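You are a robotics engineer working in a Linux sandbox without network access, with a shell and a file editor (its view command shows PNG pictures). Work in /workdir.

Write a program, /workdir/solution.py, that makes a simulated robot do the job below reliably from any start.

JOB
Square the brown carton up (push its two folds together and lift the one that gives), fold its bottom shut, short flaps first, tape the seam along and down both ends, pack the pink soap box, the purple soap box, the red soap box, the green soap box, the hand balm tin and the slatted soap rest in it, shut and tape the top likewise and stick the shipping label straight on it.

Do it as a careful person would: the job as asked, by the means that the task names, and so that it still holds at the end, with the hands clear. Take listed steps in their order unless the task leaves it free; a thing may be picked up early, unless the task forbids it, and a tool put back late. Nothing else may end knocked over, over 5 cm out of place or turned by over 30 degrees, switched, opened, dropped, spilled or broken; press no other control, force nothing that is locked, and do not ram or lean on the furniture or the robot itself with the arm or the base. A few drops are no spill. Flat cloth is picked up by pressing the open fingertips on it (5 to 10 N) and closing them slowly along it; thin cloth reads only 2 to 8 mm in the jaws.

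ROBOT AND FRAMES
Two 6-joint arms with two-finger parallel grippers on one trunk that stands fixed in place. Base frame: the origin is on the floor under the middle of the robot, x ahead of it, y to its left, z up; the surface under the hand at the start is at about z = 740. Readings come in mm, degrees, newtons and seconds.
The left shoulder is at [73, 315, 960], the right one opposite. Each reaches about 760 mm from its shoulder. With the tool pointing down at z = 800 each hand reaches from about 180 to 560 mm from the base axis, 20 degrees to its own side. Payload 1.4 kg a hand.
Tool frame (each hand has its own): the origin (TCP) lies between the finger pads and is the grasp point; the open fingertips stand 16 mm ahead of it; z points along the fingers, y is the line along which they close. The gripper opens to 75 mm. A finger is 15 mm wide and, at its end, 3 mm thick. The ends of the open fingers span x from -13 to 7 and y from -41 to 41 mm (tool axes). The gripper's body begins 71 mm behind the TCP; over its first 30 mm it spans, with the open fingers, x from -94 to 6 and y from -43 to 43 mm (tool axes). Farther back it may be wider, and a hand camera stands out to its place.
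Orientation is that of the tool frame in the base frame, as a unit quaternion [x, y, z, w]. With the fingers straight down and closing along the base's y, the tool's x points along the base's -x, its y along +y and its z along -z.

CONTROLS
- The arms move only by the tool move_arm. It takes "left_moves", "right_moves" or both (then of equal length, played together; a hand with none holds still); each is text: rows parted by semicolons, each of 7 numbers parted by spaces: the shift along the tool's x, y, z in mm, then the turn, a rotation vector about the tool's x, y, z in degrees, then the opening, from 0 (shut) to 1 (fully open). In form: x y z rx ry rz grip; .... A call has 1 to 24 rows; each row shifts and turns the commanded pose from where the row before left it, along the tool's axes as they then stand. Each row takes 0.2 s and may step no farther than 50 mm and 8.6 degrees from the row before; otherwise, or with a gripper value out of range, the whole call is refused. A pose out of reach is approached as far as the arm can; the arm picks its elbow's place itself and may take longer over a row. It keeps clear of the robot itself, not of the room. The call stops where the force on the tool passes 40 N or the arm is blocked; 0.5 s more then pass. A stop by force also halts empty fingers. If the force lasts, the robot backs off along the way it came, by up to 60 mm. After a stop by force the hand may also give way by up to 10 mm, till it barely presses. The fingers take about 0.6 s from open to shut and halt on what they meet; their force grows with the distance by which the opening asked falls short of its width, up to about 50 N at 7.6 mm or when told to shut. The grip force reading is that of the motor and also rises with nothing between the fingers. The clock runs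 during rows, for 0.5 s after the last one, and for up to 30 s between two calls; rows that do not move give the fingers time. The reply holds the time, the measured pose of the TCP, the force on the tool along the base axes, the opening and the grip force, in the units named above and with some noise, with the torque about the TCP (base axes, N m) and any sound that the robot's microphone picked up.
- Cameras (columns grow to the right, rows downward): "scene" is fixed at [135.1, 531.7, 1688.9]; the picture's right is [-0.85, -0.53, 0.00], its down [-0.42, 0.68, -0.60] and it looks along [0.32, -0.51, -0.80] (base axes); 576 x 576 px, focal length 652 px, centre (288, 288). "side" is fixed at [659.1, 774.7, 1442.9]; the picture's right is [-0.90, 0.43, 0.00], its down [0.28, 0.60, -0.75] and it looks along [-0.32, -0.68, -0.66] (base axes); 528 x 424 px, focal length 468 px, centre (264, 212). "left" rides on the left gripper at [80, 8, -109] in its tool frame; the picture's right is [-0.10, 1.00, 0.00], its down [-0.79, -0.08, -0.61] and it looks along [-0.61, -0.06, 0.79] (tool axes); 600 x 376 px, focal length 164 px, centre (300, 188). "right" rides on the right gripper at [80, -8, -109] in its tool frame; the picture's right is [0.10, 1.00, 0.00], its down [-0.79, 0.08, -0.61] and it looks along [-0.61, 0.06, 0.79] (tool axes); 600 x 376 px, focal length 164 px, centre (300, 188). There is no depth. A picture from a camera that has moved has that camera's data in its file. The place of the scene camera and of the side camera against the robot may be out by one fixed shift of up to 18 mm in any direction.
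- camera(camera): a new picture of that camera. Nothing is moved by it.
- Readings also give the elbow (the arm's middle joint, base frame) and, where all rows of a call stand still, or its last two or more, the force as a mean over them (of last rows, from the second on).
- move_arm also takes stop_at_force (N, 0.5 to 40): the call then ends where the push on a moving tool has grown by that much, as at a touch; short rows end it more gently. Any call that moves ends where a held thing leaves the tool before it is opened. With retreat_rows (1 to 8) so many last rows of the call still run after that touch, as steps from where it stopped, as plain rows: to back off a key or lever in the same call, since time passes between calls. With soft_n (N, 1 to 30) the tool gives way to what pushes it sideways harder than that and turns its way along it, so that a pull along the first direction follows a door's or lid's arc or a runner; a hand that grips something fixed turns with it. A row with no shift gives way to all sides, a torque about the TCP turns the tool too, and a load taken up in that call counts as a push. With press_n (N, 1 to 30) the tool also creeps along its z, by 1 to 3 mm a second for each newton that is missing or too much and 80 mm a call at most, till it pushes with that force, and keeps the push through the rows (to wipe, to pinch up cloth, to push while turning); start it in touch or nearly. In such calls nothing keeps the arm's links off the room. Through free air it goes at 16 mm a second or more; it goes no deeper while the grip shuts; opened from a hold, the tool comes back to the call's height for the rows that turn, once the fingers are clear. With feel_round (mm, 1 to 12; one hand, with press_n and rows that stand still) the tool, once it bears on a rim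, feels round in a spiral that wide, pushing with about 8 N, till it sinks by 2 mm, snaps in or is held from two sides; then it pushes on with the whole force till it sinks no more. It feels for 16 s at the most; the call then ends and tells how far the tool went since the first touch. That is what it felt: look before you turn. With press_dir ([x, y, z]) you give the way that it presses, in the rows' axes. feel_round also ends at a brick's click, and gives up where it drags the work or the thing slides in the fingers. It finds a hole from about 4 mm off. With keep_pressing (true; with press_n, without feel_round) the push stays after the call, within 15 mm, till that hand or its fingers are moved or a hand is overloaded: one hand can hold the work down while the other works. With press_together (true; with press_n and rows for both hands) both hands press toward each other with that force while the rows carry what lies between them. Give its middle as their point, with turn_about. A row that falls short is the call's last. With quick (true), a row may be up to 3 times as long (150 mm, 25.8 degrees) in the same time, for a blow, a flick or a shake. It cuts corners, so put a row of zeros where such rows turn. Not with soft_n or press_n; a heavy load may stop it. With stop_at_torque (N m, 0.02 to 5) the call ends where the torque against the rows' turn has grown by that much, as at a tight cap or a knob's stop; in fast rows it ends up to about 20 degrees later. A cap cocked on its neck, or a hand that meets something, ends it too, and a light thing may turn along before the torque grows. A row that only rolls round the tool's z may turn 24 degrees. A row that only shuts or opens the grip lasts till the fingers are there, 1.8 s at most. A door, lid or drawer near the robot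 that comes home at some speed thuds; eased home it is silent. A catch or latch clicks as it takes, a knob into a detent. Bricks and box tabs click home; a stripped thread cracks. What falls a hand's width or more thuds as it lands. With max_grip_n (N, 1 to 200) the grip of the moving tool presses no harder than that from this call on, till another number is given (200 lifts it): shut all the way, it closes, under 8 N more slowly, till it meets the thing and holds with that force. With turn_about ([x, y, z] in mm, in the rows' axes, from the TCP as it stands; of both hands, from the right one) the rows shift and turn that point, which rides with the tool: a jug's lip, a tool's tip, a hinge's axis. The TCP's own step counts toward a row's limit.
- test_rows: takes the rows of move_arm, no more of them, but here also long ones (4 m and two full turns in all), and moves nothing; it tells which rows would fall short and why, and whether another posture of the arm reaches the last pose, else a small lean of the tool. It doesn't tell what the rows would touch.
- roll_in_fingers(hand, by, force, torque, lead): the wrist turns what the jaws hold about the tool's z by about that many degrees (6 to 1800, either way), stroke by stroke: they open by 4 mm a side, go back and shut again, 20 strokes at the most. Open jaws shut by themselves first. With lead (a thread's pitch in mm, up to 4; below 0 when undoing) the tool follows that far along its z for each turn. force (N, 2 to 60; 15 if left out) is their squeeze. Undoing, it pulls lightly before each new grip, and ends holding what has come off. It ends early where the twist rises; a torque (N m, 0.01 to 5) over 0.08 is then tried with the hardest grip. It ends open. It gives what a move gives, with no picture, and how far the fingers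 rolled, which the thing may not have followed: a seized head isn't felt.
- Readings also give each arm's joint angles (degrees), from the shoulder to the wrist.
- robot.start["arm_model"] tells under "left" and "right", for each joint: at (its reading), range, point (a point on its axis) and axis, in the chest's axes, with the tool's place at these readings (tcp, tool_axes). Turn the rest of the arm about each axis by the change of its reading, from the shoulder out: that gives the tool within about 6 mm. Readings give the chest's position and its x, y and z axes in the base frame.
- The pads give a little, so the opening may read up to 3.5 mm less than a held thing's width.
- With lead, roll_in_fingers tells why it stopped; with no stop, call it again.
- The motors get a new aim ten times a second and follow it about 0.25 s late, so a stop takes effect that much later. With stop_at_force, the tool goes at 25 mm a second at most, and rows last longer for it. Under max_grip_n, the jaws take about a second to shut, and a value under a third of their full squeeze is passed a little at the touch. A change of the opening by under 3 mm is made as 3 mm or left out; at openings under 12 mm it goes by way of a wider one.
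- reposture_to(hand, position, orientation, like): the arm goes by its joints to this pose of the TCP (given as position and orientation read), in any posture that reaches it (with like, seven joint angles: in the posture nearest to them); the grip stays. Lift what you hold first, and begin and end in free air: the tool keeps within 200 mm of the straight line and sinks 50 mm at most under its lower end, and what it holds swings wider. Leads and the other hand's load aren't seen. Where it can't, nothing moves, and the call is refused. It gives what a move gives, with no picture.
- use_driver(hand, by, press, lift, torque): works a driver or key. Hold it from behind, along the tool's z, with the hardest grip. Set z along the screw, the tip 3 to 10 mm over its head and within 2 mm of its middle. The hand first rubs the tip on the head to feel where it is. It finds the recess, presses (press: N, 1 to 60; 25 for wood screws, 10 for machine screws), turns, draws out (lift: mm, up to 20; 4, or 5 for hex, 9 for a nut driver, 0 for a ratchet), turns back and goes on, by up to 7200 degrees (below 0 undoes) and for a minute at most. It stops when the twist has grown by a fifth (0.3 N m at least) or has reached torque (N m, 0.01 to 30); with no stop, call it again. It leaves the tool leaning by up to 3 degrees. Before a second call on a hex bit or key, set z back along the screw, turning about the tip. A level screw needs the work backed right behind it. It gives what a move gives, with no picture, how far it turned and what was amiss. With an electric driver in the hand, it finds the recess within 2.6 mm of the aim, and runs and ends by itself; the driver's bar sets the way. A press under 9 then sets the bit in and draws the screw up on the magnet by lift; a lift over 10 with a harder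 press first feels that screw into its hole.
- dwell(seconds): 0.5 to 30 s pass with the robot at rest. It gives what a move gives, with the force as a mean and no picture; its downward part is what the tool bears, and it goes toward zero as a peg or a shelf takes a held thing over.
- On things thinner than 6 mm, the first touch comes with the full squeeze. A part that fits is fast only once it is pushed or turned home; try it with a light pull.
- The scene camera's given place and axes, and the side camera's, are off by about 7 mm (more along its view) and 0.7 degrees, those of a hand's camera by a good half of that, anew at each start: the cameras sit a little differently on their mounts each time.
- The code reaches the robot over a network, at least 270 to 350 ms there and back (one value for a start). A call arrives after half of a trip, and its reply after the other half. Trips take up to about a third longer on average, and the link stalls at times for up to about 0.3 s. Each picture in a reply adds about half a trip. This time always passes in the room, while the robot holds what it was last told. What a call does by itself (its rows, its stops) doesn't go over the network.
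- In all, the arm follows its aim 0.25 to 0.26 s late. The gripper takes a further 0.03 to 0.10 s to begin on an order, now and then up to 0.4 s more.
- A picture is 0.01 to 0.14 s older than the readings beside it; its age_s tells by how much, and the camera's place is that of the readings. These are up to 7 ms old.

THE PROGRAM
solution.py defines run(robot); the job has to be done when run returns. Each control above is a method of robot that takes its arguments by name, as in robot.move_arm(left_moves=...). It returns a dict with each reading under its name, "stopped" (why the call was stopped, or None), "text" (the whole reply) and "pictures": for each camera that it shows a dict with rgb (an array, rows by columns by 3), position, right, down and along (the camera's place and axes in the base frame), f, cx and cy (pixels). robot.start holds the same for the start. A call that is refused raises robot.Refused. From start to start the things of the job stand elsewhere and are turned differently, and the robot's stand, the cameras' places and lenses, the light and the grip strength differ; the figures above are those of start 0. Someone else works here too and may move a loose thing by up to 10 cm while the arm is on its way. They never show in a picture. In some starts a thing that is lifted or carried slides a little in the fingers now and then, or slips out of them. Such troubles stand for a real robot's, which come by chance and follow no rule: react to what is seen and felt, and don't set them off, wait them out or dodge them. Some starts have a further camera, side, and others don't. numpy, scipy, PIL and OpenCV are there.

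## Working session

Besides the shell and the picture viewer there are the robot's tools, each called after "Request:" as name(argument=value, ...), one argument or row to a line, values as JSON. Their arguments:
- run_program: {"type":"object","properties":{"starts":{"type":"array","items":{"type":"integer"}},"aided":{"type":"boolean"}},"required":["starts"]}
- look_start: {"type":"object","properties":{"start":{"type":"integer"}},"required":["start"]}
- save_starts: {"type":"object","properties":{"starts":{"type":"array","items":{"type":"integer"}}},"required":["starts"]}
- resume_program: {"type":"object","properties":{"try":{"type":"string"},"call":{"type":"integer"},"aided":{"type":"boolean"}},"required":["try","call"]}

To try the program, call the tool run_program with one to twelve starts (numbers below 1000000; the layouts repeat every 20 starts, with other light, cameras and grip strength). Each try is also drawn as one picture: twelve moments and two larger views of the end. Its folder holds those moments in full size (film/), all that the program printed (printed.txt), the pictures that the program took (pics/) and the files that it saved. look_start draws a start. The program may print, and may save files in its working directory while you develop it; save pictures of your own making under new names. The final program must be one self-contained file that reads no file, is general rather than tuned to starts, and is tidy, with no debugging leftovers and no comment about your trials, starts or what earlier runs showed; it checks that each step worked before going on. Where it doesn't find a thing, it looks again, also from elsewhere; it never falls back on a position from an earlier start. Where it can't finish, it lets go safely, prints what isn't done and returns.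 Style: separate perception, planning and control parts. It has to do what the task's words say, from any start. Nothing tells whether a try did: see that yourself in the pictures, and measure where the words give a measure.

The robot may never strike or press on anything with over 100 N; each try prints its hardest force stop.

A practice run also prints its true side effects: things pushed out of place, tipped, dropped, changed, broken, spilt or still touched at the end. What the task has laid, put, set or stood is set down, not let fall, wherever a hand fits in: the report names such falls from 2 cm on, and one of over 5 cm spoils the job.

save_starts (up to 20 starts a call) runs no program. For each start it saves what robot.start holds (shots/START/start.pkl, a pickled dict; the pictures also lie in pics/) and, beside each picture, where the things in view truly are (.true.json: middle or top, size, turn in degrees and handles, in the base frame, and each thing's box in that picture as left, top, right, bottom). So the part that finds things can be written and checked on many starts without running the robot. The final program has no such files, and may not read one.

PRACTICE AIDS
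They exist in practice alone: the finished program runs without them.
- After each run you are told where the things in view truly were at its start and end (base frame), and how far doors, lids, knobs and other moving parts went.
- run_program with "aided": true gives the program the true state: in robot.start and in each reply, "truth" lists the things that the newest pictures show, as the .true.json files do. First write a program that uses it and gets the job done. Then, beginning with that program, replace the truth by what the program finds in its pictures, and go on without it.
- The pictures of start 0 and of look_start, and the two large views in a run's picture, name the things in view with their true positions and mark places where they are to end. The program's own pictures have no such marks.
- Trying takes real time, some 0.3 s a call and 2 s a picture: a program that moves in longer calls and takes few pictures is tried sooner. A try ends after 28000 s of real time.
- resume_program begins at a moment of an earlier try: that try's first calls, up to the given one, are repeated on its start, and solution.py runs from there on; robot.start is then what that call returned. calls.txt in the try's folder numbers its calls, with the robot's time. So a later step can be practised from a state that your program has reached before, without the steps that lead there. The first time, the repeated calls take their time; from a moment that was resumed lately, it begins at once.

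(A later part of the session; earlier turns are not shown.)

```bash
cd /workdir && ./lg 88 | grep -v TEXT | cut -c1-200 | head -40; ./lg 84 51 "== 8" | grep -v TEXT | cut -c1-200 | head -50; cat src/e_find.py; cat dev/vw.py
```

```text
#### 088_start54
== 9 turn_on_end [257] t=502.1 real 0
 turning place (432,-30,68.0)
 standing (419,-73,66.8) flaps [90 91 90 86] sh 87.8 sure 0.80
 [261] TRUE (420,-74,65.4) z131 up[-57 -0 0.1] flaps 90 90 ? 92 shear 87.6
 clamped [80.9 3.3 -2.1] [-81.7 4.7 -2.5]
 [265] TRUE clamped (421,-74,65.4) z132 up[-57 0.2 0.1] flaps 90 90 ? 92 shear 87.6
 turned [81.8 12.7 11.5] [-80.1 15.7 9.3]
 [267] TRUE turned (458,-36,68.7) z150 up[-22.2 52.5 0.8] shear 87.6
 standing OnEnd (451,-33,69.4) flaps [2 6 1 4] sh 92.2 sure 0.81
 standing (436,-22,70.5) flaps [79 75 90 85] sh 88.8 sure 0.39
 [275] TRUE (453,-34,69.0) z113 up[0 57 1.2] shear 87.6
== 10 turn_top_up [276] t=533.7 real 31
 turning place (395,-15,68.0)
 standing OnEnd (453,-33,68.8) flaps [-1 0 0 -1] sh 92.7 sure 0.71
 [280] TRUE (453,-34,69.0) z113 up[0 57 1.2] shear 87.6
 clamped [80.4 2.6 -2.1] [-81 4.8 -2.5]
 [284] TRUE clamped (455,-33,69.4) z114 up[0.3 57 1 ] shear 87.6
 turned [80.4 19.9 12.3] [-81.8 19.8 11.7]
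 [286] TRUE turned (388,-9,69.1) z70 up[56.4 7.5 3 ] flaps 1 1 1 ? shear None
 standing (396,-14,67.8) flaps [0 1 0 1] sh 92.2 sure 0.74
 standing OnEnd (414,-22,67.8) flaps [5 -1 -11 -6] sh 90.6 sure 0.38
 [294] TRUE (398,-15,68.1) z52 up[57 0 0.2] flaps 1 1 1 1 shear None
== 11 move_to_fold [295] t=565.8 real 61
 folding place (390,-15,-30.0)
 standing (397,-14,67.9) flaps [1 0 -1 0] sh 92.4 sure 0.87
 [298] TRUE (399,-15,68.0) z53 up[57 0.2 0.1] flaps 1 1 1 1 shear None
 [303] TRUE carried (394,-14,-29.3) z53 up[57 0.1 -0.3] flaps -0 1 1 1 shear None
 standing (392,-13,-29.6) flaps [-0 0 -1 1] sh 92.8 sure 0.87
 [310] TRUE (392,-14,-29.1) z52 up[57 0.1 -0.1] flaps -0 1 1 1 shear 87.6
== END [311] t=594.5 real 92
#### 084_start51
== 8 tape_seam [181] t=364.5 real 445
 gun (426,-331,-94.4) sure 0.84 err [1.6 0.6 0.6] z40
 standing (431,-44,60.4) flaps [55 51 87 84] sh 89.3 sure 0.78
 [192] TRUE (430,-42,59.2) z131 up[-57 0 0.1] flaps 52 53 92 90 shear None
 [193] seen [-0.5 -161.8 46.2] sure 0.37 roller [-0.8 -159.3 48.6] true [-0.3 -162 46.9] handle in hand [1.7 3 -2.7] F [-0.9 1.1 -4 ] w21.8
!! [193] Trouble("the gun can't be made out in the fingers") ['tape_seam:2176', 'run_tape:2159']
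 [194] TRUE trouble (430,-42,59.2) z131 up[-57 0 0.1] flaps 52 53 92 90 shear None
 gun (426,-335,-93.8) sure 0.90 err [0.9 -1.7 1.2] z40
 gun (427,-333,-94.4) sure 0.65 err [1.8 -0 0.6] z40
 standing (430,-44,60.2) flaps [52 53 87 82] sh 87.9 sure 0.95
 standing (431,-44,60.3) flaps [13 2 2 -3] sh 87.7 sure 0.61
 standing (431,-44,60.3) flaps [16 11 43 50] sh 87.7 sure 0.70
 standing (431,-44,60.2) flaps [15 11 92 92] sh 87.5 sure 0.67
 standing (431,-44,60.3) flaps [13 53 88 88] sh 87.8 sure 0.79
 standing (431,-44,60.3) flaps [19 53 88 88] sh 87.7 sure 0.78
 standing (430,-44,60.2) flaps [52 53 88 88] sh 88.0 sure 0.95
 standing (431,-44,60.3) flaps [53 81 90 84] sh 87.6 sure 0.82
 [209] TRUE (430,-43,59.4) z131 up[-57 0 -0] flaps 52 53 92 90 shear 87.6
 gun (426,-334,-93.7) sure 0.90 err [0.9 -1 1.3] z40
 standing (431,-44,60.5) flaps [54 51 88 88] sh 89.3 sure 0.79
 [219] TRUE (430,-42,59.2) z131 up[-57 0 0.1] flaps 52 53 92 90 shear None
 [220] seen [0.4 -161.3 46.4] sure 0.34 roller [0.1 -159.4 48.2] true [-0.3 -162.5 46.9] handle in hand [1.3 3.6 -2 ] F [-1.9 2.1 -5.4] w21.8
!! [220] Trouble("the gun can't be made out in the fingers") ['tape_seam:2176', 'run_tape:2159']
 [221] TRUE trouble (430,-42,59.2) z131 up[-57 0 0.1] flaps 52 53 92 90 shear None
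 gun (427,-335,-92.6) sure 0.87 err [1.2 -0.5 1.4] z40
 gun (428,-333,-93.3) sure 0.63 err [1.9 0.6 0.7] z40
 standing (431,-44,60.2) flaps [52 53 88 88] sh 87.7 sure 0.92
 standing (431,-44,60.6) flaps [9 6 4 -1] sh 87.4 sure 0.56
 standing (431,-44,60.2) flaps [14 11 41 50] sh 87.5 sure 0.69
 standing (431,-44,60.2) flaps [14 11 92 92] sh 87.5 sure 0.65
 standing (431,-44,60.3) flaps [14 53 88 88] sh 87.8 sure 0.77
 standing (431,-44,60.3) flaps [19 53 88 88] sh 87.8 sure 0.78
 standing (431,-44,60.2) flaps [52 53 88 88] sh 87.7 sure 0.94
 standing (431,-44,60.2) flaps [53 78 90 85] sh 87.4 sure 0.85
 [236] TRUE (430,-43,59.4) z131 up[-57 0 -0] flaps 52 53 92 90 shear 87.6
 gun (428,-334,-92.8) sure 0.85 err [1.8 -0.3 1.2] z40
 standing (431,-44,60.7) flaps [54 51 88 88] sh 89.1 sure 0.76
 [246] TRUE (430,-42,59.2) z131 up[-57 0 0.1] flaps 52 53 92 90 shear None
 [247] seen [-0.1 -160.9 46.7] sure 0.35 roller [-0.2 -158.7 48.5] true [-1.2 -161.8 46.9] handle in hand [1.5 2.9 -1.9] F [0.2 -1.5 -3.1] w21.8
!! [247] Trouble("the gun can't be made out in the fingers") ['tape_seam:2176', 'run_tape:2159']
 [248] TRUE trouble (430,-42,59.2) z131 up[-57 0 0.1] flaps 52 53 92 90 shear None
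 gun (428,-335,-91.9) sure 0.83 err [0.4 -0.4 1.1] z40
 gun (429,-334,-92.9) sure 0.63 err [1.3 0.6 0.1] z40
 standing (431,-44,60.3) flaps [52 54 88 88] sh 87.7 sure 0.93
 standing (431,-44,60.8) flaps [7 3 3 1] sh 86.9 sure 0.53
 standing (431,-44,60.2) flaps [13 12 50 50] sh 87.3 sure 0.71
 standing (431,-44,60.2) flaps [11 12 92 92] sh 87.2 sure 0.67
 standing (431,-44,60.3) flaps [12 53 88 88] sh 87.5 sure 0.79
 standing (431,-44,60.3) flaps [17 53 88 88] sh 87.4 sure 0.81
# --------------------------------------------------------------------------------------
# Perception: finding the things and the arms' errors
# --------------------------------------------------------------------------------------
FINE, PULL_IN = (5, 3, 2, 2), (10, 6, 4, 3, 2, 2)  # pixels searched for an edge, round by round
NEARBY, PLAIN = 45, 0.78


def calibrate(arms, views, poses, others, reaches):
    """Fits the arms' errors and the things' places to all views at once, and sets the views right."""
    count = len(Arm.SPREAD)

    def unpack(numbers):
        fitted = {hand: Arm(hand, arms[hand].given_mount, numbers[i * count:(i + 1) * count])
                  for i, hand in enumerate(HANDS)}
        return fitted, dict(zip(poses, map(nudged, poses.values(), numbers[2 * count:].reshape(-1, 3))))

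    def model(numbers):
        fitted, places = unpack(numbers)
        return ([fitted[view.hand].at(view.joints) @ fitted[view.hand].mount for view in views],
                [solid for name, place in places.items() for solid in SHAPES[name](place)])

    spread = np.r_[Arm.SPREAD, Arm.SPREAD, np.tile((40, 40, 8), len(poses))]
    start = np.r_[arms["left"].errors, arms["right"].errors, np.zeros(3 * len(poses))]
    fit = Fit(views, model, 0 * spread, spread, others, reaches, start)
    arms, poses = unpack(fit.numbers)
    for view in views:
        view.set_arm(arms[view.hand])
    return arms, poses, fit


def settle(views, shape, guess, others, reaches=FINE, more=(), more_spread=()):
    """Fits shape(pose, *more numbers) to the views from a near guess. Gives the pose and the fit."""
    cameras = [view.camera for view in views]
    fit = Fit(views, lambda numbers: (cameras, shape(nudged(guess, numbers), *numbers[3:])),
              (0, 0, 0, *more), (25, 25, 12, *more_spread), others, reaches)
    return nudged(guess, fit.numbers), fit


def nearest_views(views, point, count):
    def cost(view):
        seen = view.depth(point) > 50 and view.shows(view.project(point)[None])[0]
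        ray = point - view.camera.p
        return np.linalg.norm(ray) ** 2 / max(-ray[2], 1) + (0 if seen else 1e4)

    return sorted(views, key=cost)[:count]


def find(views, shape, guess, span, turns, others, step=4.0, reaches=FINE, more=((),), more_spread=(), taken=()):
    """Fits shape(pose, *more numbers) at the guess and, unless it plainly lies there, at the best place of a search.
    Gives the pose, the further numbers, and how well the outline agrees (0 to 1)."""
    def fitted(start, numbers):
        pose, fit = settle(views, shape, start, others, reaches, numbers, more_spread)
        return pose, fit.numbers[3:], fit.share

    found = [fitted(guess, more[0])] if span <= NEARBY else []
    if not found or found[0][2] < PLAIN:
        searched = [(*search(views, lambda pose: shape(pose, *numbers), guess, span, list(turns), step, taken), numbers)
                    for numbers in more]
        start, contrast, numbers = max(searched, key=lambda result: result[1])
        pose, numbers, share = fitted(start, numbers)
        found.append((pose, numbers, min(share, 2.5 * contrast)))
    return max(found, key=lambda result: result[2])


def find_sheets(views, others):
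    """The sheets of paper that lean at the back of the bench, as one slab for each strip of the table."""
    xs, slabs = np.arange(480, 800, 4.0), []
    for middle in range(-420, 421, 70):
        spots = np.array([(x, middle + y, TABLE) for x in xs for y in (-24, -8, 8, 24)])
        shades = []
        for view in views:
            pixels = view.project(spots)
            seen = view.shows(pixels) & (view.depth(spots) > 50)
            for near in (0 * X, -25 * X, 25 * Y, -25 * Y):
                seen &= Solids(others).hits(view.camera.p, spots + near - view.camera.p).min(axis=0) > 1
            shades.append(np.ma.array(view.colours(pixels[:, None])[:, 0, 2], mask=~seen).reshape(len(xs), -1))
        shades = np.ma.hstack(shades)
        rises = shades[4:] - shades[:-4]
        rise = np.ma.median(rises, axis=1).filled(0) * (rises.count(axis=1) >= 10)
        if rise.max() > 0.12:
            foot = xs[np.argmax(rise > max(0.12, 0.5 * rise.max())) + 2]
            slabs.append(Solid(Pose((foot, middle, TABLE), rot(Y, SHEET_LEAN)) @ Pose((50, 0, 160)), (100, 180, 320)))
    return slabs


def find_thing(views, room, name, guess, span, turns, step=4.0):
    """Finds a thing of known shape, puts it into the room, and tells how sure that is (0 to 1)."""
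    pose, _, sure = find(nearest_views(views, guess.p, 4), SHAPES[name], guess, span, turns,
                         room.without("table", name), step)
    room.put(name, pose)
    return sure


def find_item(views, room, name, guess, span):
    """One of the goods, on whatever bears it at the place where it is found, and how sure that is."""
    others = room.without("table", name)
    taken = [solid for each in GOODS if each != name for solid in room.solids.get(each, ())]
    turns = [0] if "tin" in name else range(-min(span // 2, 90), min(span // 2, 90) + 1, 6)
    pose, _, sure = find(views, SHAPES[name], guess, span, turns, others, taken=taken)
    if sure < PLAIN and span == NEARBY:
        pose, sure = max((pose, sure), find_item(views, room, name, guess, 120), key=lambda result: result[1])
    floor = room.floor_under(pose.p, name)
    if abs(floor - pose.p[2]) > 4:
        ray = pose.p - views[0].camera.p
        pose, _, sure = find(views, SHAPES[name], pose.shifted(ray * (floor - pose.p[2]) / ray[2]), 24, turns, others)
    return pose, sure


def map_bench(views, arms, room):
    """Finds the arms' errors and the things on the bench. Tells how sure the least sure finding is."""
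    others = room.without("table")
    guess = search(views[:1], lying_carton, upright((370, 50, TABLE), 0), 160, range(-20, 21, 4), 8)[0]
    fitted, poses, _ = calibrate(arms, views[:1], {"carton": guess}, others, (24, 16, 10, 6))
    fitted, poses, fit = calibrate(fitted, views, poses, others, (24, 16, 10, 6, 4, 3, 2))
    arms.update(fitted)
    room.put("carton", poses["carton"])
    sure = [fit.share,
            find_thing(views, room, "feeder", upright((470, -440, TABLE + BOARD + FEEDER_HEIGHT), 0), 200, range(-24, 25, 6), 6)]
    beside = upright((*room.poses["feeder"].p[:2], TABLE), room.poses["feeder"].yaw)
    sure += [find_thing(views, room, "gun", beside @ Pose((-120, 130, BOARD + GUN_HALF)), 130, range(-18, 19, 3)),
             find_thing(views, room, "tool board", beside @ Pose((-35, 62, 0)), 60, range(-6, 7, 3)),
             find_thing(views, room, "goods board", upright((420, 350, TABLE), 0), 190, range(-90, 90, 3), 6)]
    room.solids["goods"] = resting((315, 155, SOAP[2]), None)(room.poses["goods board"].shifted(Z * BOARD))
    room.solids["sheets"] = find_sheets(views, room.without("table"))
    room.solids["wall"] = wall_solids(room.poses["tool board"])
    return sure


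def find_held_gun(view, gun, grip, carton):
    """Where the gun that hangs from the fingers at grip truly is against the carton, and how sure that is."""
    def slid(numbers):
        return gun @ Pose(numbers[:3]).turned(from_rotvec(numbers[3:]), grip)

    fits = [Fit([view], lambda numbers: ([view.camera], hanging_gun_solids(slid(numbers)) + carton.solids()), np.zeros(6),
                (8, 3, 5, 1, 6, 1), [], PULL_IN, vec(0, 0, 0, 0, sag, 0), play=4) for sag in (0, -8, 8, 16)]
    on_gun = [fit.agrees[fit.marks[0][2] < 4].sum() / max(15, (fit.marks[0][2] < 4).sum()) if fit.marks else 0 for fit in fits]
    return slid(fits[np.argmax(on_gun)].numbers), max(on_gun)


def tape_contrast(views, carton):
    """For spots along the seam: by how much more its colour is saturated there than on the flaps beside it."""
    spots = carton.place.apply([[(x, y, carton.top) for x in (-9, 9, -52, 52)] for y in range(-96, 97, 16)])
    contrasts = []
    for view in views:
        pixels = view.project(spots)
        saturation = np.where(view.shows(pixels), view.colours(pixels)[..., 1], np.nan)
        contrasts.append(saturation[:, :2].mean(axis=1) - saturation[:, 2:].mean(axis=1))
    return np.nan_to_num(np.fmax.reduce(contrasts), nan=1.0)


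def find_lying(views, guess, shears, span, others):
    """The carton on a long wall, opened to about one of these angles: its place, its angle, and how sure that is."""
    place, (shear,), sure = find(views, lying_carton, guess, span, range(-span // 5, span // 5 + 1, 4), others, 5,
                                 PULL_IN, [(shear,) for shear in shears], (8,))
    return place, shear, sure


def find_standing(views, expected, span, others):
    """The standing carton with its upper flaps and its walls as they are, and how sure that is."""
    place, (shear, *flaps), sure = find(views, lambda place, shear, *flaps: expected.at(place, flaps, shear).solids(),
                                        expected.place, span, range(-span // 3, span // 3 + 1, 5), others, 5, PULL_IN,
                                        [(expected.shear, *expected.flaps)], (3, 10, 10, 10, 10))
    return expected.at(place, flaps, shear), sure


"""views saved by a run"""
exec(open('/workdir/dev/rec.py').read().split("if __name__")[0])
def lv(a,*ns):
    """views (and the cell state at the last one) by call numbers"""
    d=rundir(a); V=[]
    for n in ns:
        c=pickle.load(open(glob.glob(f'{d}/v{n:04d}_*.pkl')[0],'rb')); v=object.__new__(View); v.__dict__.update(thaw(c['view'])); v.truth=c['truth']; V.append(v)
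    return V,thaw(c['state'])['cell']
def marked(views,fit,s=1.5):
    ims=[cv2.resize(v.rgb,None,fx=s,fy=s,interpolation=cv2.INTER_CUBIC) for v in views]; k=0
    for i,px,_ in fit.marks:
        for u in px: cv2.circle(ims[i],tuple(np.int32(((u+.5)*s-.5)*16)),18,(0,255,0) if fit.agrees[k] else (255,0,255),-1,cv2.LINE_AA,4); k+=1
    return ims
def save(ims,c=2,name='a'):
    from PIL import Image
    h=max(i.shape[0] for i in ims); w=max(i.shape[1] for i in ims); S=np.zeros((h*-(-len(ims)//c),w*c,3),np.uint8)
    for k,i in enumerate(ims): S[k//c*h:k//c*h+i.shape[0],k%c*w:k%c*w+i.shape[1]]=i
    Image.fromarray(S).save(f'/workdir/tmp/{name}.png')
```

```bash
cd /workdir && ./lg 84 "" 2>/dev/null | grep -E "####|seen \[" | cut -c1-130; ls runs/084_start51 | grep ^v0 | sed -n '1,200p' | tr '\n' ' ' | cut -c1-900; cat src/d_vision.py
```

```text
#### 084_start44
 [194] seen [-9.6 -153.4 36 ] sure 0.55 roller [-10.6 -152.2 40.5] true [-10.2 -152 37.5] handle in hand [2.9 -0.5 -1.1] F [-0 2.3
 [555] seen [2.6 -168 50.2] sure 0.51 roller [-1.1 -166.4 53.1] true [1.4 -167.6 52.1] handle in hand [0.8 0.1 -2 ] F [-1.2 2.4 -4
 [621] seen [11.2 -158 38 ] sure 0.55 roller [-5.7 -157.4 45.1] true [9.8 -155.8 39.8] handle in hand [5.9 -2.4 4.8] F [1.1 -3.9 -
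#### 084_start45
 [192] seen [-2.9 -158.8 46.2] sure 0.41 roller [-3.5 -156.8 48.1] true [-1.2 -155.7 46.4] handle in hand [2.2 2.2 -4.5] F [-1.5 1
#### 084_start51
 [193] seen [-0.5 -161.8 46.2] sure 0.37 roller [-0.8 -159.3 48.6] true [-0.3 -162 46.9] handle in hand [1.7 3 -2.7] F [-0.9 1.1 -
 [220] seen [0.4 -161.3 46.4] sure 0.34 roller [0.1 -159.4 48.2] true [-0.3 -162.5 46.9] handle in hand [1.3 3.6 -2 ] F [-1.9 2.1 
 [247] seen [-0.1 -160.9 46.7] sure 0.35 roller [-0.2 -158.7 48.5] true [-1.2 -161.8 46.9] handle in hand [1.5 2.9 -1.9] F [0.2 -1
 [274] seen [0.4 -160.2 45.8] sure 0.36 roller [-0.4 -158.6 47.1] true [-0.3 -161 45.9] handle in hand [1.3 2.6 -2.7] F [0.5 0.3 -
#### 084_start54
 [203] seen [-3.5 -160.8 49.2] sure 0.53 roller [-1 -157.7 48.7] true [-4.9 -160.5 49 ] handle in hand [-0.2 3.5 1 ] F [-1.1 2.2 -
#### 084_start55
 [192] seen [13.6 -160.9 45.8] sure 0.42 roller [-0.5 -158 47.3] true [13.3 -160.5 46.8] handle in hand [1.2 4.2 1.5] F [-0.3 -1 -
#### 084_start61
 [210] seen [0.5 -162.5 48.3] sure 0.47 roller [-0.9 -160.1 51.5] true [0.4 -160 49.1] handle in hand [2.7 2.2 -2.2] F [0.5 -1.3 -
#### 084_start66
 [202] seen [-3.4 -161.6 41.6] sure 0.47 roller [-2.5 -158.7 45.8] true [-5.7 -161.1 42.3] handle in hand [3.6 2.8 -0.2] F [-0.3 -
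#### 084_start76
 [202] seen [2.5 -157.2 46.6] sure 0.51 roller [1.4 -155.5 49.2] true [1.6 -153.2 46.6] handle in hand [3.2 1.8 -1.3] F [0.8 -0.6 
v0003_r.pkl v0005_r.pkl v0007_r.pkl v0009_r.pkl v0011_r.pkl v0013_r.pkl v0016_r.pkl v0020_l.pkl v0022_l.pkl v0024_l.pkl v0026_l.pkl v0028_l.pkl v0030_l.pkl v0033_l.pkl v0039_l.pkl v0040_r.pkl v0071_l.pkl v0072_r.pkl v0077_r.pkl v0088_l.pkl v0089_r.pkl v0093_l.pkl v0094_r.pkl v0110_l.pkl v0111_r.pkl v0115_r.pkl v0128_l.pkl v0129_r.pkl v0133_l.pkl v0147_l.pkl v0148_r.pkl v0152_l.pkl v0153_r.pkl v0166_l.pkl v0167_r.pkl v0170_r.pkl v0180_r.pkl v0184_r.pkl v0192_l.pkl v0202_r.pkl v0205_r.pkl v0208_l.pkl v0209_r.pkl v0211_r.pkl v0219_l.pkl v0229_r.pkl v0232_r.pkl v0235_l.pkl v0236_r.pkl v0238_r.pkl v0246_l.pkl v0256_r.pkl v0259_r.pkl v0262_l.pkl v0263_r.pkl v0265_r.pkl v0273_l.pkl v0283_r.pkl v0286_r.pkl v0296_r.pkl 
# --------------------------------------------------------------------------------------
# Perception: pictures
# --------------------------------------------------------------------------------------
# How stuff looks once the table is made grey: hue and its range, then the limits of saturation and of brightness
LOOKS = {"card": (35, 16, 0.2, 0.72, 0.25, 9), "wood": (32, 16, 0.38, 1.1, 0.1, 0.95),
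         "slats": (32, 14, 0.4, 0.9, 0.62, 9), "tape": (34, 12, 0.66, 1.1, 0.3, 9),
         "pink": (345, 22, 0.14, 0.6, 0.5, 9), "red": (0, 18, 0.57, 1.1, 0.2, 9),
         "purple": (284, 40, 0.17, 1.1, 0.03, 9), "green": (120, 42, 0.16, 1.1, 0.12, 9),
         "white": (0, 360, -1, 0.2, 0.95, 9), "dark": (0, 360, -1, 1.1, -1, 0.36),
         "table": (0, 360, -1, 0.12, 0.45, 1.35)}


def likeness(hsv, stuff):
    """From 0 to 1: how much these colours look like the stuff."""
    hue, hue_range, least_sat, most_sat, least_value, most_value = LOOKS[stuff]
    h, s, v = np.moveaxis(hsv, -1, 0)
    room = ((hue_range - np.abs(wrap(h - hue))) / 8, (s - least_sat) / 0.1, (most_sat - s) / 0.1,
            (v - least_value) / 0.15, (most_value - v) / 0.15)
    return np.clip(functools.reduce(np.minimum, room) + 0.5, 0, 1)


def sample(image, pixels, outside=None):
    grid = pixels.astype(np.float32).reshape(len(pixels), -1, 2)
    border = cv2.BORDER_REPLICATE if outside is None else cv2.BORDER_CONSTANT
    values = cv2.remap(image, grid, None, cv2.INTER_LINEAR, borderMode=border, borderValue=outside or 0)
    return values.reshape(*pixels.shape[:-1], *image.shape[2:])


def camera_pose(picture):
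    axes = np.c_[picture["right"], picture["down"], picture["along"]]
    return Pose(picture["position"], Rotation.from_matrix(axes).as_matrix())


class View:
    """A hand camera's picture, with the posture it was taken in and the parts that the robot hides."""

    def __init__(self, picture, arm, opening, in_the_way, grey=None):
        self.hand, self.opening, self.in_the_way = arm.hand, opening, in_the_way
        self.rgb = cv2.GaussianBlur(picture["rgb"], (0, 0), 0.6)
        self.focal, self.centre = picture["f"], vec(picture["cx"], picture["cy"]) - 0.5
        self.joints = joints_for(arm.hand, camera_pose(picture) @ arm.given_mount.inv(), reached=True)
        self.set_arm(arm)
        self.grey = self._table_colour() if grey is None else grey

    def set_arm(self, arm):
        self.tool = arm.at(self.joints)
        self.camera = self.tool @ arm.mount
        self.hidden = np.zeros(self.rgb.shape[:2], np.uint8)
        parts = [list(itertools.product((-94, 8), (-48, 48), (-62, -125)))]
        for side in (1, -1):
            inner = side * self.opening / 2
            finger = ((7, 4, 17), (-13, 4, 17), (8, 12, -20), (8, 29, -50), (8, 29, -65), (-94, 29, -55))
            parts.append([(x, inner + side * y, z) for x, out, z in finger for y in (0, out)])
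        for corners in parts:
            cv2.fillConvexPoly(self.hidden, cv2.convexHull(np.int32(self.project(self.tool.apply(corners)))), 1)
        for *centre, radius in self.in_the_way:
            depth = self.depth(vec(*centre))
            if depth > 30:
                size = 1.2 * radius * self.focal * np.linalg.norm(centre - self.camera.p) / depth ** 2
                cv2.circle(self.hidden, tuple(np.int32(self.project(vec(*centre)))), int(min(size, 200)), 1, -1)
        self.hidden = cv2.dilate(self.hidden, np.ones((9, 9), np.uint8))

    def depth(self, points):
        return (points - self.camera.p) @ self.camera.R[:, 2]

    def project(self, points):
        local = (points - self.camera.p) @ self.camera.R
        return local[..., :2] / np.maximum(local[..., 2:], 1) * self.focal + self.centre

    def rays(self, pixels):
        return np.c_[(pixels - self.centre) / self.focal, np.ones(len(pixels))] @ self.camera.R.T

    def shows(self, pixels):
        return sample(self.hidden, pixels, outside=1) == 0

    def colours(self, pixels=None):
        """Hue, saturation and brightness against the table's, at these pixels or all over."""
        rgb = self.rgb if pixels is None else sample(self.rgb, pixels)
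        return cv2.cvtColor((rgb / self.grey).astype(np.float32), cv2.COLOR_RGB2HSV)

    def _table_colour(self):
        """The table is the bluest of what fills much of the view down."""
        spots = np.stack(np.meshgrid(np.arange(300, 560, 4.0), np.arange(-450, 450, 4.0), [TABLE]), -1)[:, :, 0]
        pixels = self.project(spots)
        rgb = sample(self.rgb, pixels)[self.shows(pixels)].astype(float) + 1
        rgb = rgb[rgb.min(axis=1) > 50]
        warmth = rgb[:, :2].sum(axis=1) / rgb[:, 2]
        low, high = np.percentile(warmth, (8, 35))
        return np.median(rgb[(warmth >= low) & (warmth <= high)], axis=0)


# --------------------------------------------------------------------------------------
# Perception: fitting solids to pictures
# --------------------------------------------------------------------------------------
def rim_points(solid, eye, spacing):
    """Points on a solid's outline as seen from eye, the edges' directions, and ways out of the solid (all local)."""
    half = solid.size / 2
    if solid.drum:
        angles = np.linspace(0, 2 * np.pi, max(8, int(2 * np.pi * half[0] / spacing)), endpoint=False)
        out = np.c_[np.cos(angles), np.sin(angles), 0 * angles]
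        near_side = out @ eye > half[0]
        height = np.where(near_side, -1, 1) * np.sign(eye[2]) * half[2]
        return out * half[0] + np.outer(height, Z), np.cross(Z, out), out + np.outer(np.sign(height), Z)
    points, ways, outs = [], [], []
    for a, (j, k) in enumerate(((1, 2), (2, 0), (0, 1))):
        for sj, sk in itertools.product((1, -1), repeat=2):
            if solid.size[a] >= 10 and (eye[j] * sj > half[j]) != (eye[k] * sk > half[k]):
                count = max(2, int(solid.size[a] / spacing))
                out = np.zeros((count, 3))
                out[:, j], out[:, k] = sj, sk
                edge = out * half
                edge[:, a] = ((np.arange(count) + 0.5) / count - 0.5) * (solid.size[a] - 4)
                points.append(edge)
                ways.append(np.tile(np.eye(3)[a], (count, 1)))
                outs.append(out)
    return [np.vstack(part) if part else np.zeros((0, 3)) for part in (points, ways, outs)]


def outline(view, solids, others, spacing=4.0):
    """Where the view should show the solids' borders against other stuff:
    the points, the outward normals in the picture, and the numbers of their solids."""
    parts = []
    for i, solid in enumerate(solids):
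        if solid.stuff:
            eye = solid.pose.inv().apply(view.camera.p)
            points, ways, outs = rim_points(solid, eye, spacing * max(100, np.linalg.norm(eye)) / view.focal)
            R = solid.pose.R.T
            parts.append(np.c_[solid.pose.apply(points), ways @ R, outs @ R, np.full(len(points), i)])
    rows = np.vstack(parts)
    if len(rows):
        rows = rows[(view.depth(rows[:, :3]) > 25) & view.shows(view.project(rows[:, :3]))]
    if not len(rows):
        return np.zeros((0, 3)), np.zeros((0, 2)), np.zeros(0, int)
    points, pixels = rows[:, :3], view.project(rows[:, :3])
    normals = (view.project(points + rows[:, 3:6]) - pixels)[:, ::-1] * (1, -1)
    normals *= np.sign(((view.project(points + rows[:, 6:9]) - pixels) * normals).sum(axis=1))[:, None]
    normals /= np.linalg.norm(normals, axis=1)[:, None] + 1e-9
    everything, owners = Solids(solids + others), rows[:, 9].astype(int)
    stuffs = np.array([solid.stuff or "" for solid in solids + others] + [""])
    beyond = everything.hits(view.camera.p, view.rays(pixels + 1.5 * normals))
    behind = stuffs[np.where(np.isfinite(beyond.min(axis=0)), beyond.argmin(axis=0), -1)]
    before = everything.hits(view.camera.p, points - view.camera.p)
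    before[owners, np.arange(len(owners))] = np.inf
    keep = (before.min(axis=0) > 0.985) & (behind != stuffs[owners])
    return points[keep], normals[keep], owners[keep]


def match_edges(view, pixels, normals, stuffs, reach):
    """How far along each normal the stuff truly ends, and how plainly (0 to 1)."""
    steps = np.arange(-reach - 2, reach + 2.01, 0.5)
    line = pixels[:, None] + steps[None, :, None] * normals[:, None]
    lab = cv2.cvtColor(sample(view.rgb, line).astype(np.float32) / 255, cv2.COLOR_RGB2Lab) * (0.6, 1, 1)
    change = np.linalg.norm(lab[:, 5:-3] - lab[:, 3:-5], axis=2) * view.shows(line[:, 4:-4])
    hsv, like = view.colours(line), np.zeros(line.shape[:2])
    for stuff in set(stuffs):
        like[stuffs == stuff] = likeness(hsv[stuffs == stuff], stuff)
    inside, outside = np.maximum(like[:, :-8], like[:, 2:-6]), like[:, 8:]
    steps, rows = steps[4:-4], np.arange(len(pixels))
    merit = change * (0.1 + inside) * (1.3 - outside) * np.exp(-0.5 * (steps / reach) ** 2)
    best = np.clip(merit.argmax(axis=1), 1, len(steps) - 2)
    for _ in range(2):
        rise = np.sign(change[rows, best + 1] - change[rows, best - 1]).astype(int)
        best = np.clip(best + rise * (change[rows, best + rise] > change[rows, best]), 1, len(steps) - 2)
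    a, b, c = (change[rows, best + i] for i in (-1, 0, 1))
    between = np.clip(0.5 * (a - c) / np.minimum(a - 2 * b + c, -1e-6), -1, 1)
    return steps[best] + 0.5 * between, np.clip(b / 4, 0, 1) * np.clip(0.2 + inside[rows, best], 0, 1)


def twists(poses, moved):
    """The small motions (turn in radians, shift at the origin) that take poses to moved."""
    turn = Rotation.from_matrix([b.R @ a.R.T for a, b in zip(poses, moved)]).as_rotvec()
    shift = np.array([b.p - a.p for a, b in zip(poses, moved)])
    return np.c_[turn, shift - np.cross(turn, [a.p for a in poses])]


class Fit:
    """Adjusts a model's numbers till its outline lies on the views' edges.
    model(numbers) gives the views' camera poses and the solids; spread says how far each number may be off."""

    EDGE_NOISE = 2.0  # pixels, as neighbouring points err alike
    CAMERA_PLAY = vec(0.002, 0.002, 0.002, 0.6, 0.6, 0.6)  # radians and mm

    def __init__(self, views, model, usual, spread, others, reaches, start=None, play=1.0):
        self.views, self.model, self.others = views, model, others
        usual, spread = np.array(usual, float), np.array(spread, float)
        count = len(usual)
        scale = np.r_[spread, np.tile(self.CAMERA_PLAY * play, len(views))]
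        off = np.zeros(len(scale))
        off[:count] = 0 if start is None else (start - usual) / spread
        cameras, solids = model(usual + spread * off[:count])
        poses = cameras + [solid.pose for solid in solids]
        motions = []
        for change in np.diag(spread) * 0.01:
            cameras, solids = model(usual + spread * off[:count] + change)
            motions.append(twists(poses, cameras + [solid.pose for solid in solids]) * 100)
        self.motions = np.stack(motions, axis=2)
        for reach in reaches:
            slopes, misses, plain = self._measure(usual + spread * off[:count], off * scale, reach, scale)
            step = np.zeros(len(off))
            for softness in (reach / 2, reach / 3, reach / 4, reach / 5):
                weights = plain / (1 + ((misses - slopes @ step) / max(softness, 0.6)) ** 2) / self.EDGE_NOISE ** 2
                normal = slopes.T @ (slopes * weights[:, None]) + np.eye(len(off))
                step = np.linalg.solve(normal, slopes.T @ (weights * misses) - off)
            off += step
        self.numbers = usual + spread * off[:count]
        self.doubt = spread * np.sqrt(np.diag(np.linalg.inv(normal))[:count])
        self.agrees = (np.abs(misses - slopes @ step) < 1.2) & (plain > 0.5)
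        self.share = self.agrees.sum() / max(len(self.agrees), 15)

    def _measure(self, numbers, values, reach, scale):
        (cameras, solids), count = self.model(numbers), len(numbers)
        stuffs = np.array([solid.stuff or "" for solid in solids])
        slopes, misses, plain, self.marks = [np.zeros((0, len(values)))], [[]], [[]], []
        for i, (view, camera) in enumerate(zip(self.views, cameras)):
            own = slice(count + 6 * i, count + 6 * i + 6)
            kept, view.camera = view.camera, Pose(camera.p + values[own][3:],
                                                  from_rotvec(np.degrees(values[own][:3])) @ camera.R)
            points, normals, owners = outline(view, solids, self.others)
            if len(points):
                pixels = view.project(points)
                miss, how = match_edges(view, pixels, normals, stuffs[owners], reach)
                across = np.c_[normals * view.focal, -((pixels - view.centre) * normals).sum(axis=1)]
                pull = across @ view.camera.R.T / view.depth(points)[:, None]
                slope = np.zeros((len(points), len(values)))
                motion = self.motions[len(cameras) + owners] - self.motions[i]
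                slope[:, :count] = np.einsum("ni,nik->nk", np.c_[np.cross(points, pull), pull], motion)
                slope[:, own] = -np.c_[np.cross(points - view.camera.p, pull), pull] * scale[own]
                slopes.append(slope)
                misses.append(miss)
                plain.append(how)
                self.marks.append((i, pixels, owners))
            view.camera = kept
        return np.vstack(slopes), np.concatenate(misses), np.concatenate(plain)


def nudged(pose, numbers):
    """The pose shifted by (x, y) and turned about the upright by the third number."""
    return Pose(pose.p + (*numbers[:2], 0), rot(Z, numbers[2]) @ pose.R)


def search(views, shape, guess, span, turns, step, taken=()):
    """Tries a shape at places round the guess, but not inside the solids of taken. Gives the best pose,
    and by how much its stuff lies more inside its outline than outside (0 to 1)."""
    line = np.arange(-span, span + 0.1, step)
    shifts = np.stack(np.meshgrid(line, line, [0.0]), axis=-1).reshape(-1, 3)
    scores, counts = np.zeros((2, len(turns), len(shifts)))
    stuffs = np.array([solid.stuff or "" for solid in shape(guess)])
    for view in views:
        hsv = view.colours()
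        maps = {stuff: np.where(view.hidden, np.nan, cv2.GaussianBlur(likeness(hsv, stuff), (0, 0), 1)).astype(np.float32)
                for stuff in set(stuffs) - {""}}
        mask, view.hidden = view.hidden, np.zeros_like(view.hidden)
        for i, turn in enumerate(turns):
            points, normals, owners = outline(view, shape(nudged(guess, (0, 0, turn))), [], 2.5 * step)
            for stuff, like in maps.items():
                own = stuffs[owners] == stuff
                if own.any():
                    pixels = view.project(points[own] + shifts[:, None])
                    aside = normals[own] * np.maximum(0.8 * step * view.focal / view.depth(points[own]), 1.5)[:, None]
                    contrast = sample(like, pixels - aside, np.nan) - sample(like, pixels + aside, np.nan)
                    scores[i] += np.nansum(contrast, axis=1)
                    counts[i] += 0.35 * own.sum() + 0.65 * np.isfinite(contrast).sum(axis=1)
        view.hidden = mask
    scores /= np.maximum(counts, 6)
    if taken:
        scores[:, Solids(taken).gaps(np.c_[guess.p + 15 * Z + shifts, np.full(len(shifts), 12)]) < 0] = -1
    i, j = np.unravel_index(scores.argmax(), scores.shape)
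    return nudged(guess, (*shifts[j, :2], turns[i])), scores[i, j]
```

```bash
cd /workdir && ./lg 84 44 "== 22" | grep -v "^ standing\|TEXT" | cut -c1-210 | head -120
```

```text
#### 084_start44
== 22 tape_seam [544] t=1115.0 real 1352
 gun (272,-242,-83.3) sure 0.87 err [-0.3 -0.5 0.7] z40
 [554] TRUE (443,-26,60.2) z52 up[57 0 -0] flaps 51 51 87 87 shear 89.9
 [555] seen [2.6 -168 50.2] sure 0.51 roller [-1.1 -166.4 53.1] true [1.4 -167.6 52.1] handle in hand [0.8 0.1 -2 ] F [-1.2 2.4 -4.7] w21.9
 holds at [2.1 66.2 -11.4]
 [559] TRUE shut (443,-26,60.2) z52 up[57 0 0.1] flaps 90 90 90 90 shear None
 [561] [-150 -43 0 0 0] roller [-0.2 -153.8 -38.9] true [-3.6 -153 -36.5] handle in hand [-2.1 1 4.6] F [0.3 -0.3 -3 ] w21.9
 [563] [-129 -43 0 6.5 0 ] roller [-0.3 -124 -46.4] true [-4.3 -131.1 -44.5] handle in hand [-2.5 2.6 5.8] F [0.8 -6.4 -2.7] w21.9
 [565] [-129 -15 0 5 2] roller [3.6 -125.2 -16.5] true [0.2 -131.9 -14.5] handle in hand [-2.6 2.5 6.2] F [0.1 -2.7 -4.7] w21.9
 [567] [-128 8 0 1.2 2 ] roller [1.2 -122.9 7.6] true [-1.6 -124 8.2] handle in hand [-0.7 0.7 4.3] F [0.7 -0.5 -6 ] w21.9
 [569] [-125 18 0 1 2] roller [0.6 -119.3 18.2] true [-2.6 -120.9 19.2] handle in hand [-1.3 0.4 4.2] F [-0.5 1.2 -5 ] w21.9
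 [571] [-104 15 0 1.5 -3 ] roller [-3.1 -94.1 12.1] true [-5.4 -96.8 14.5] handle in hand [-2.7 1 4.8] F [1.8 -2.5 0.3] w21.9
 [573] [-65 14 1 1.5 -8 ] roller [1.6 -60.7 10.4] true [-1 -65.3 15 ] handle in hand [-5.1 0.2 4.4] F [1 -3 5.8] w21.9
 [575] [-34 14 3 1.5 -8 ] roller [1 -31.4 10.7] true [-1.1 -34 15.2] handle in hand [-4.7 0.3 5 ] F [2.2 -1.8 5.6] w21.9
 [580] [5 14 17 1.5 -8 ] roller [2.2 7.8 10.5] true [2.1 4.3 15.8] handle in hand [-4.6 0.6 4.8] F [1.2 -1.6 4 ] w21.9
 [582] [45 14 30 1.5 -8 ] roller [0.6 50 10.1] true [-1.4 46 16.2] handle in hand [-4.2 -0.4 4.2] F [1.7 -0.7 4.1] w21.9
 [584] [90 14 42 1.5 -8 ] roller [-0.6 92.5 10.1] true [-3.4 89.8 15.8] handle in hand [-3.4 -1.9 5.5] F [0.9 -0.3 4.5] w21.9
 [586] [122 13 43 1.5 -3 ] roller [-5 134.2 -4.2] true [-8.6 137.2 -3.8] handle in hand [-2.7 -5.3 4.6] F [-1.4 -0.7 -4.4] w21.9
 [588] [118 -18 49 -3 -2] roller [-4.9 118.3 -30.6] true [-6.8 122 -27.9] handle in hand [-5.2 -6.2 5.5] F [0.4 2.2 -2.1] w21.9
 [590] [115 -43 50 -5 -1.5] roller [2.1 117.2 -53.8] true [1.7 122.7 -51.7] handle in hand [-5.9 -4.6 5.4] F [-0.5 5 -1.6] w21.9
!! [590] Trouble("the tape didn't go on in one strip") ['tape_seam:2176', 'run_tape:2164']
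 [591] TRUE trouble (443,-26,60.1) z52 up[57 0.1 0 ] flaps 90 90 90 ? shear None
 gun (271,-240,-82.2) sure 0.85 err [-1 -0.5 0.8] z40
 gun (272,-237,-83.2) sure 0.67 err [0.3 1.9 -0.2] z40
 [609] TRUE (467,-15,70.7) z52 up[57 -0 -0] flaps 90 90 90 90 shear 89.9
 gun (271,-239,-82.3) sure 0.87 err [-1 -0 0.7] z40
 astray right 14
 [620] TRUE (467,-15,70.7) z52 up[57 0 0] flaps 90 90 90 90 shear 89.9
 [621] seen [11.2 -158 38 ] sure 0.55 roller [-5.7 -157.4 45.1] true [9.8 -155.8 39.8] handle in hand [5.9 -2.4 4.8] F [1.1 -3.9 -2.9] w21.9
 holds at [4.4 77.4 -13.2]
 [625] TRUE shut (467,-15,70.7) z52 up[57 0 -0] flaps 90 90 90 90 shear None
 [627] [-150 -43 0 0 0] roller [9.4 -152 -31.2] true [11.6 -151 -27.6] handle in hand [-3.5 -1.2 1.5] F [3.1 -6.7 -1.6] w21.9
 [629] [-129 -43 0 6.5 0 ] roller [2.3 -123.1 -48.7] true [2.2 -131 -43.6] handle in hand [-5.9 2.2 3.3] F [-2.2 -0.7 -5.3] w21.9
 [631] [-129 -15 0 5 2] roller [1 -124.4 -16.2] true [1.4 -129.8 -10.4] handle in hand [-6.3 1.9 3.6] F [-1.1 -0.9 -5.9] w21.9
 [633] [-128 8 0 1.2 2 ] roller [1.3 -122.7 6.2] true [0.7 -125.7 10.6] handle in hand [-4.8 0.2 1.8] F [0.7 -1.1 -5.2] w21.9
 [635] [-125 18 0 1 2] roller [1.3 -120.9 16.5] true [1.2 -122.8 20.8] handle in hand [-4.4 0.9 2.6] F [1.3 -3.5 -3.5] w21.9
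 [637] [-104 15 0 1.5 -3 ] roller [-3.8 -95.6 10 ] true [-3 -99.5 14.8] handle in hand [-5.3 0.3 2.5] F [1.5 -4.8 1.9] w21.9
 [639] [-65 14 1 1.5 -8 ] roller [1.2 -68.9 7.5] true [4.2 -73.8 15.5] handle in hand [-8.3 0.5 2.5] F [0.4 -3.3 6.8] w21.9
 [641] [-34 14 3 1.5 -8 ] roller [0.4 -38.3 7.7] true [2.5 -42.9 15.9] handle in hand [-8.4 0.1 1.7] F [0.6 -3 5.6] w21.9
 [646] [5 14 17 1.5 -8 ] roller [0.8 0.1 7 ] true [2.2 -3.6 15.9] handle in hand [-7.9 0.3 1.8] F [1.2 -0.8 4.6] w21.9
 [648] [45 14 30 1.5 -8 ] roller [1.1 39 6.2] true [4.1 34.6 16.8] handle in hand [-7.6 -0.1 1.5] F [1.1 -0.8 2.4] w21.9
 [650] [90 14 42 1.5 -8 ] roller [0.6 84.4 6 ] true [0.9 83.4 15.7] handle in hand [-7.3 -0.6 1.6] F [0.2 0.3 5.6] w21.9
 [652] [122 13 43 1.5 -3 ] roller [-10 128.3 -14.5] true [-7.3 133.8 -10.8] handle in hand [-6.8 -5.8 2.2] F [0.3 0.5 -4.8] w21.9
 [654] [118 -18 49 -3 -2] roller [-3.4 116.5 -42.7] true [1.3 124.8 -39 ] handle in hand [-8.8 -5.6 2.5] F [-0.4 2.6 -2.1] w21.9
 [656] [115 -43 50 -5 -1.5] roller [3.6 115 -64.9] true [8.1 125.5 -62.2] handle in hand [-9.5 -4.6 2.1] F [0.4 7 -1.6] w21.9
!! [656] Trouble("the tape didn't go on in one strip") ['tape_seam:2176', 'run_tape:2164']
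 [657] TRUE trouble (467,-15,70.8) z52 up[57 -0 -0] flaps 90 90 90 90 shear None
 astray right 17
 gun (269,-231,-80.2) sure 0.84 err [-1.1 -0.5 0.8] z40
 gun (268,-230,-80.4) sure 0.60 err [-1.9 0.7 0.6] z40
 [676] TRUE (498,2,80.7) z52 up[57 -0 0] flaps 90 90 90 90 shear 89.9
 gun (269,-231,-80.1) sure 0.84 err [-0.6 0.1 0.9] z40
!! [683] Trouble("the right hand can't reach that far") ['tape_seam:2176', 'run_tape:2159', 'sight_gun:2142', 'bring_gun:2024', 'travel:1557', 'go:1472']
 [684] TRUE trouble (497,2,80.8) z52 up[57 -0.1 0.1] flaps 90 90 90 90 shear 89.9
!! [685] Trouble('a move ended early (stopped in row 5 (right hand): the force on the tool passed its limit at 40 N (the readings are from after the stop); the commanded pose is n ['free_hands:2420', 'park:1566
 [686] TRUE trouble (497,2,80.8) z52 up[57 -0.1 0.1] flaps 90 90 90 90 shear 89.9
!! GAVE UP
 gun (272,-223,-78.3) sure 0.85 err [-0.7 0.8 0.7] z40
 gun (273,-221,-79.1) sure 0.70 err [0.3 3 -0.1] z40
 gun (318,-235,-0.0) sure 0.74 err [-0.9 0.9 -0 ] z40
```

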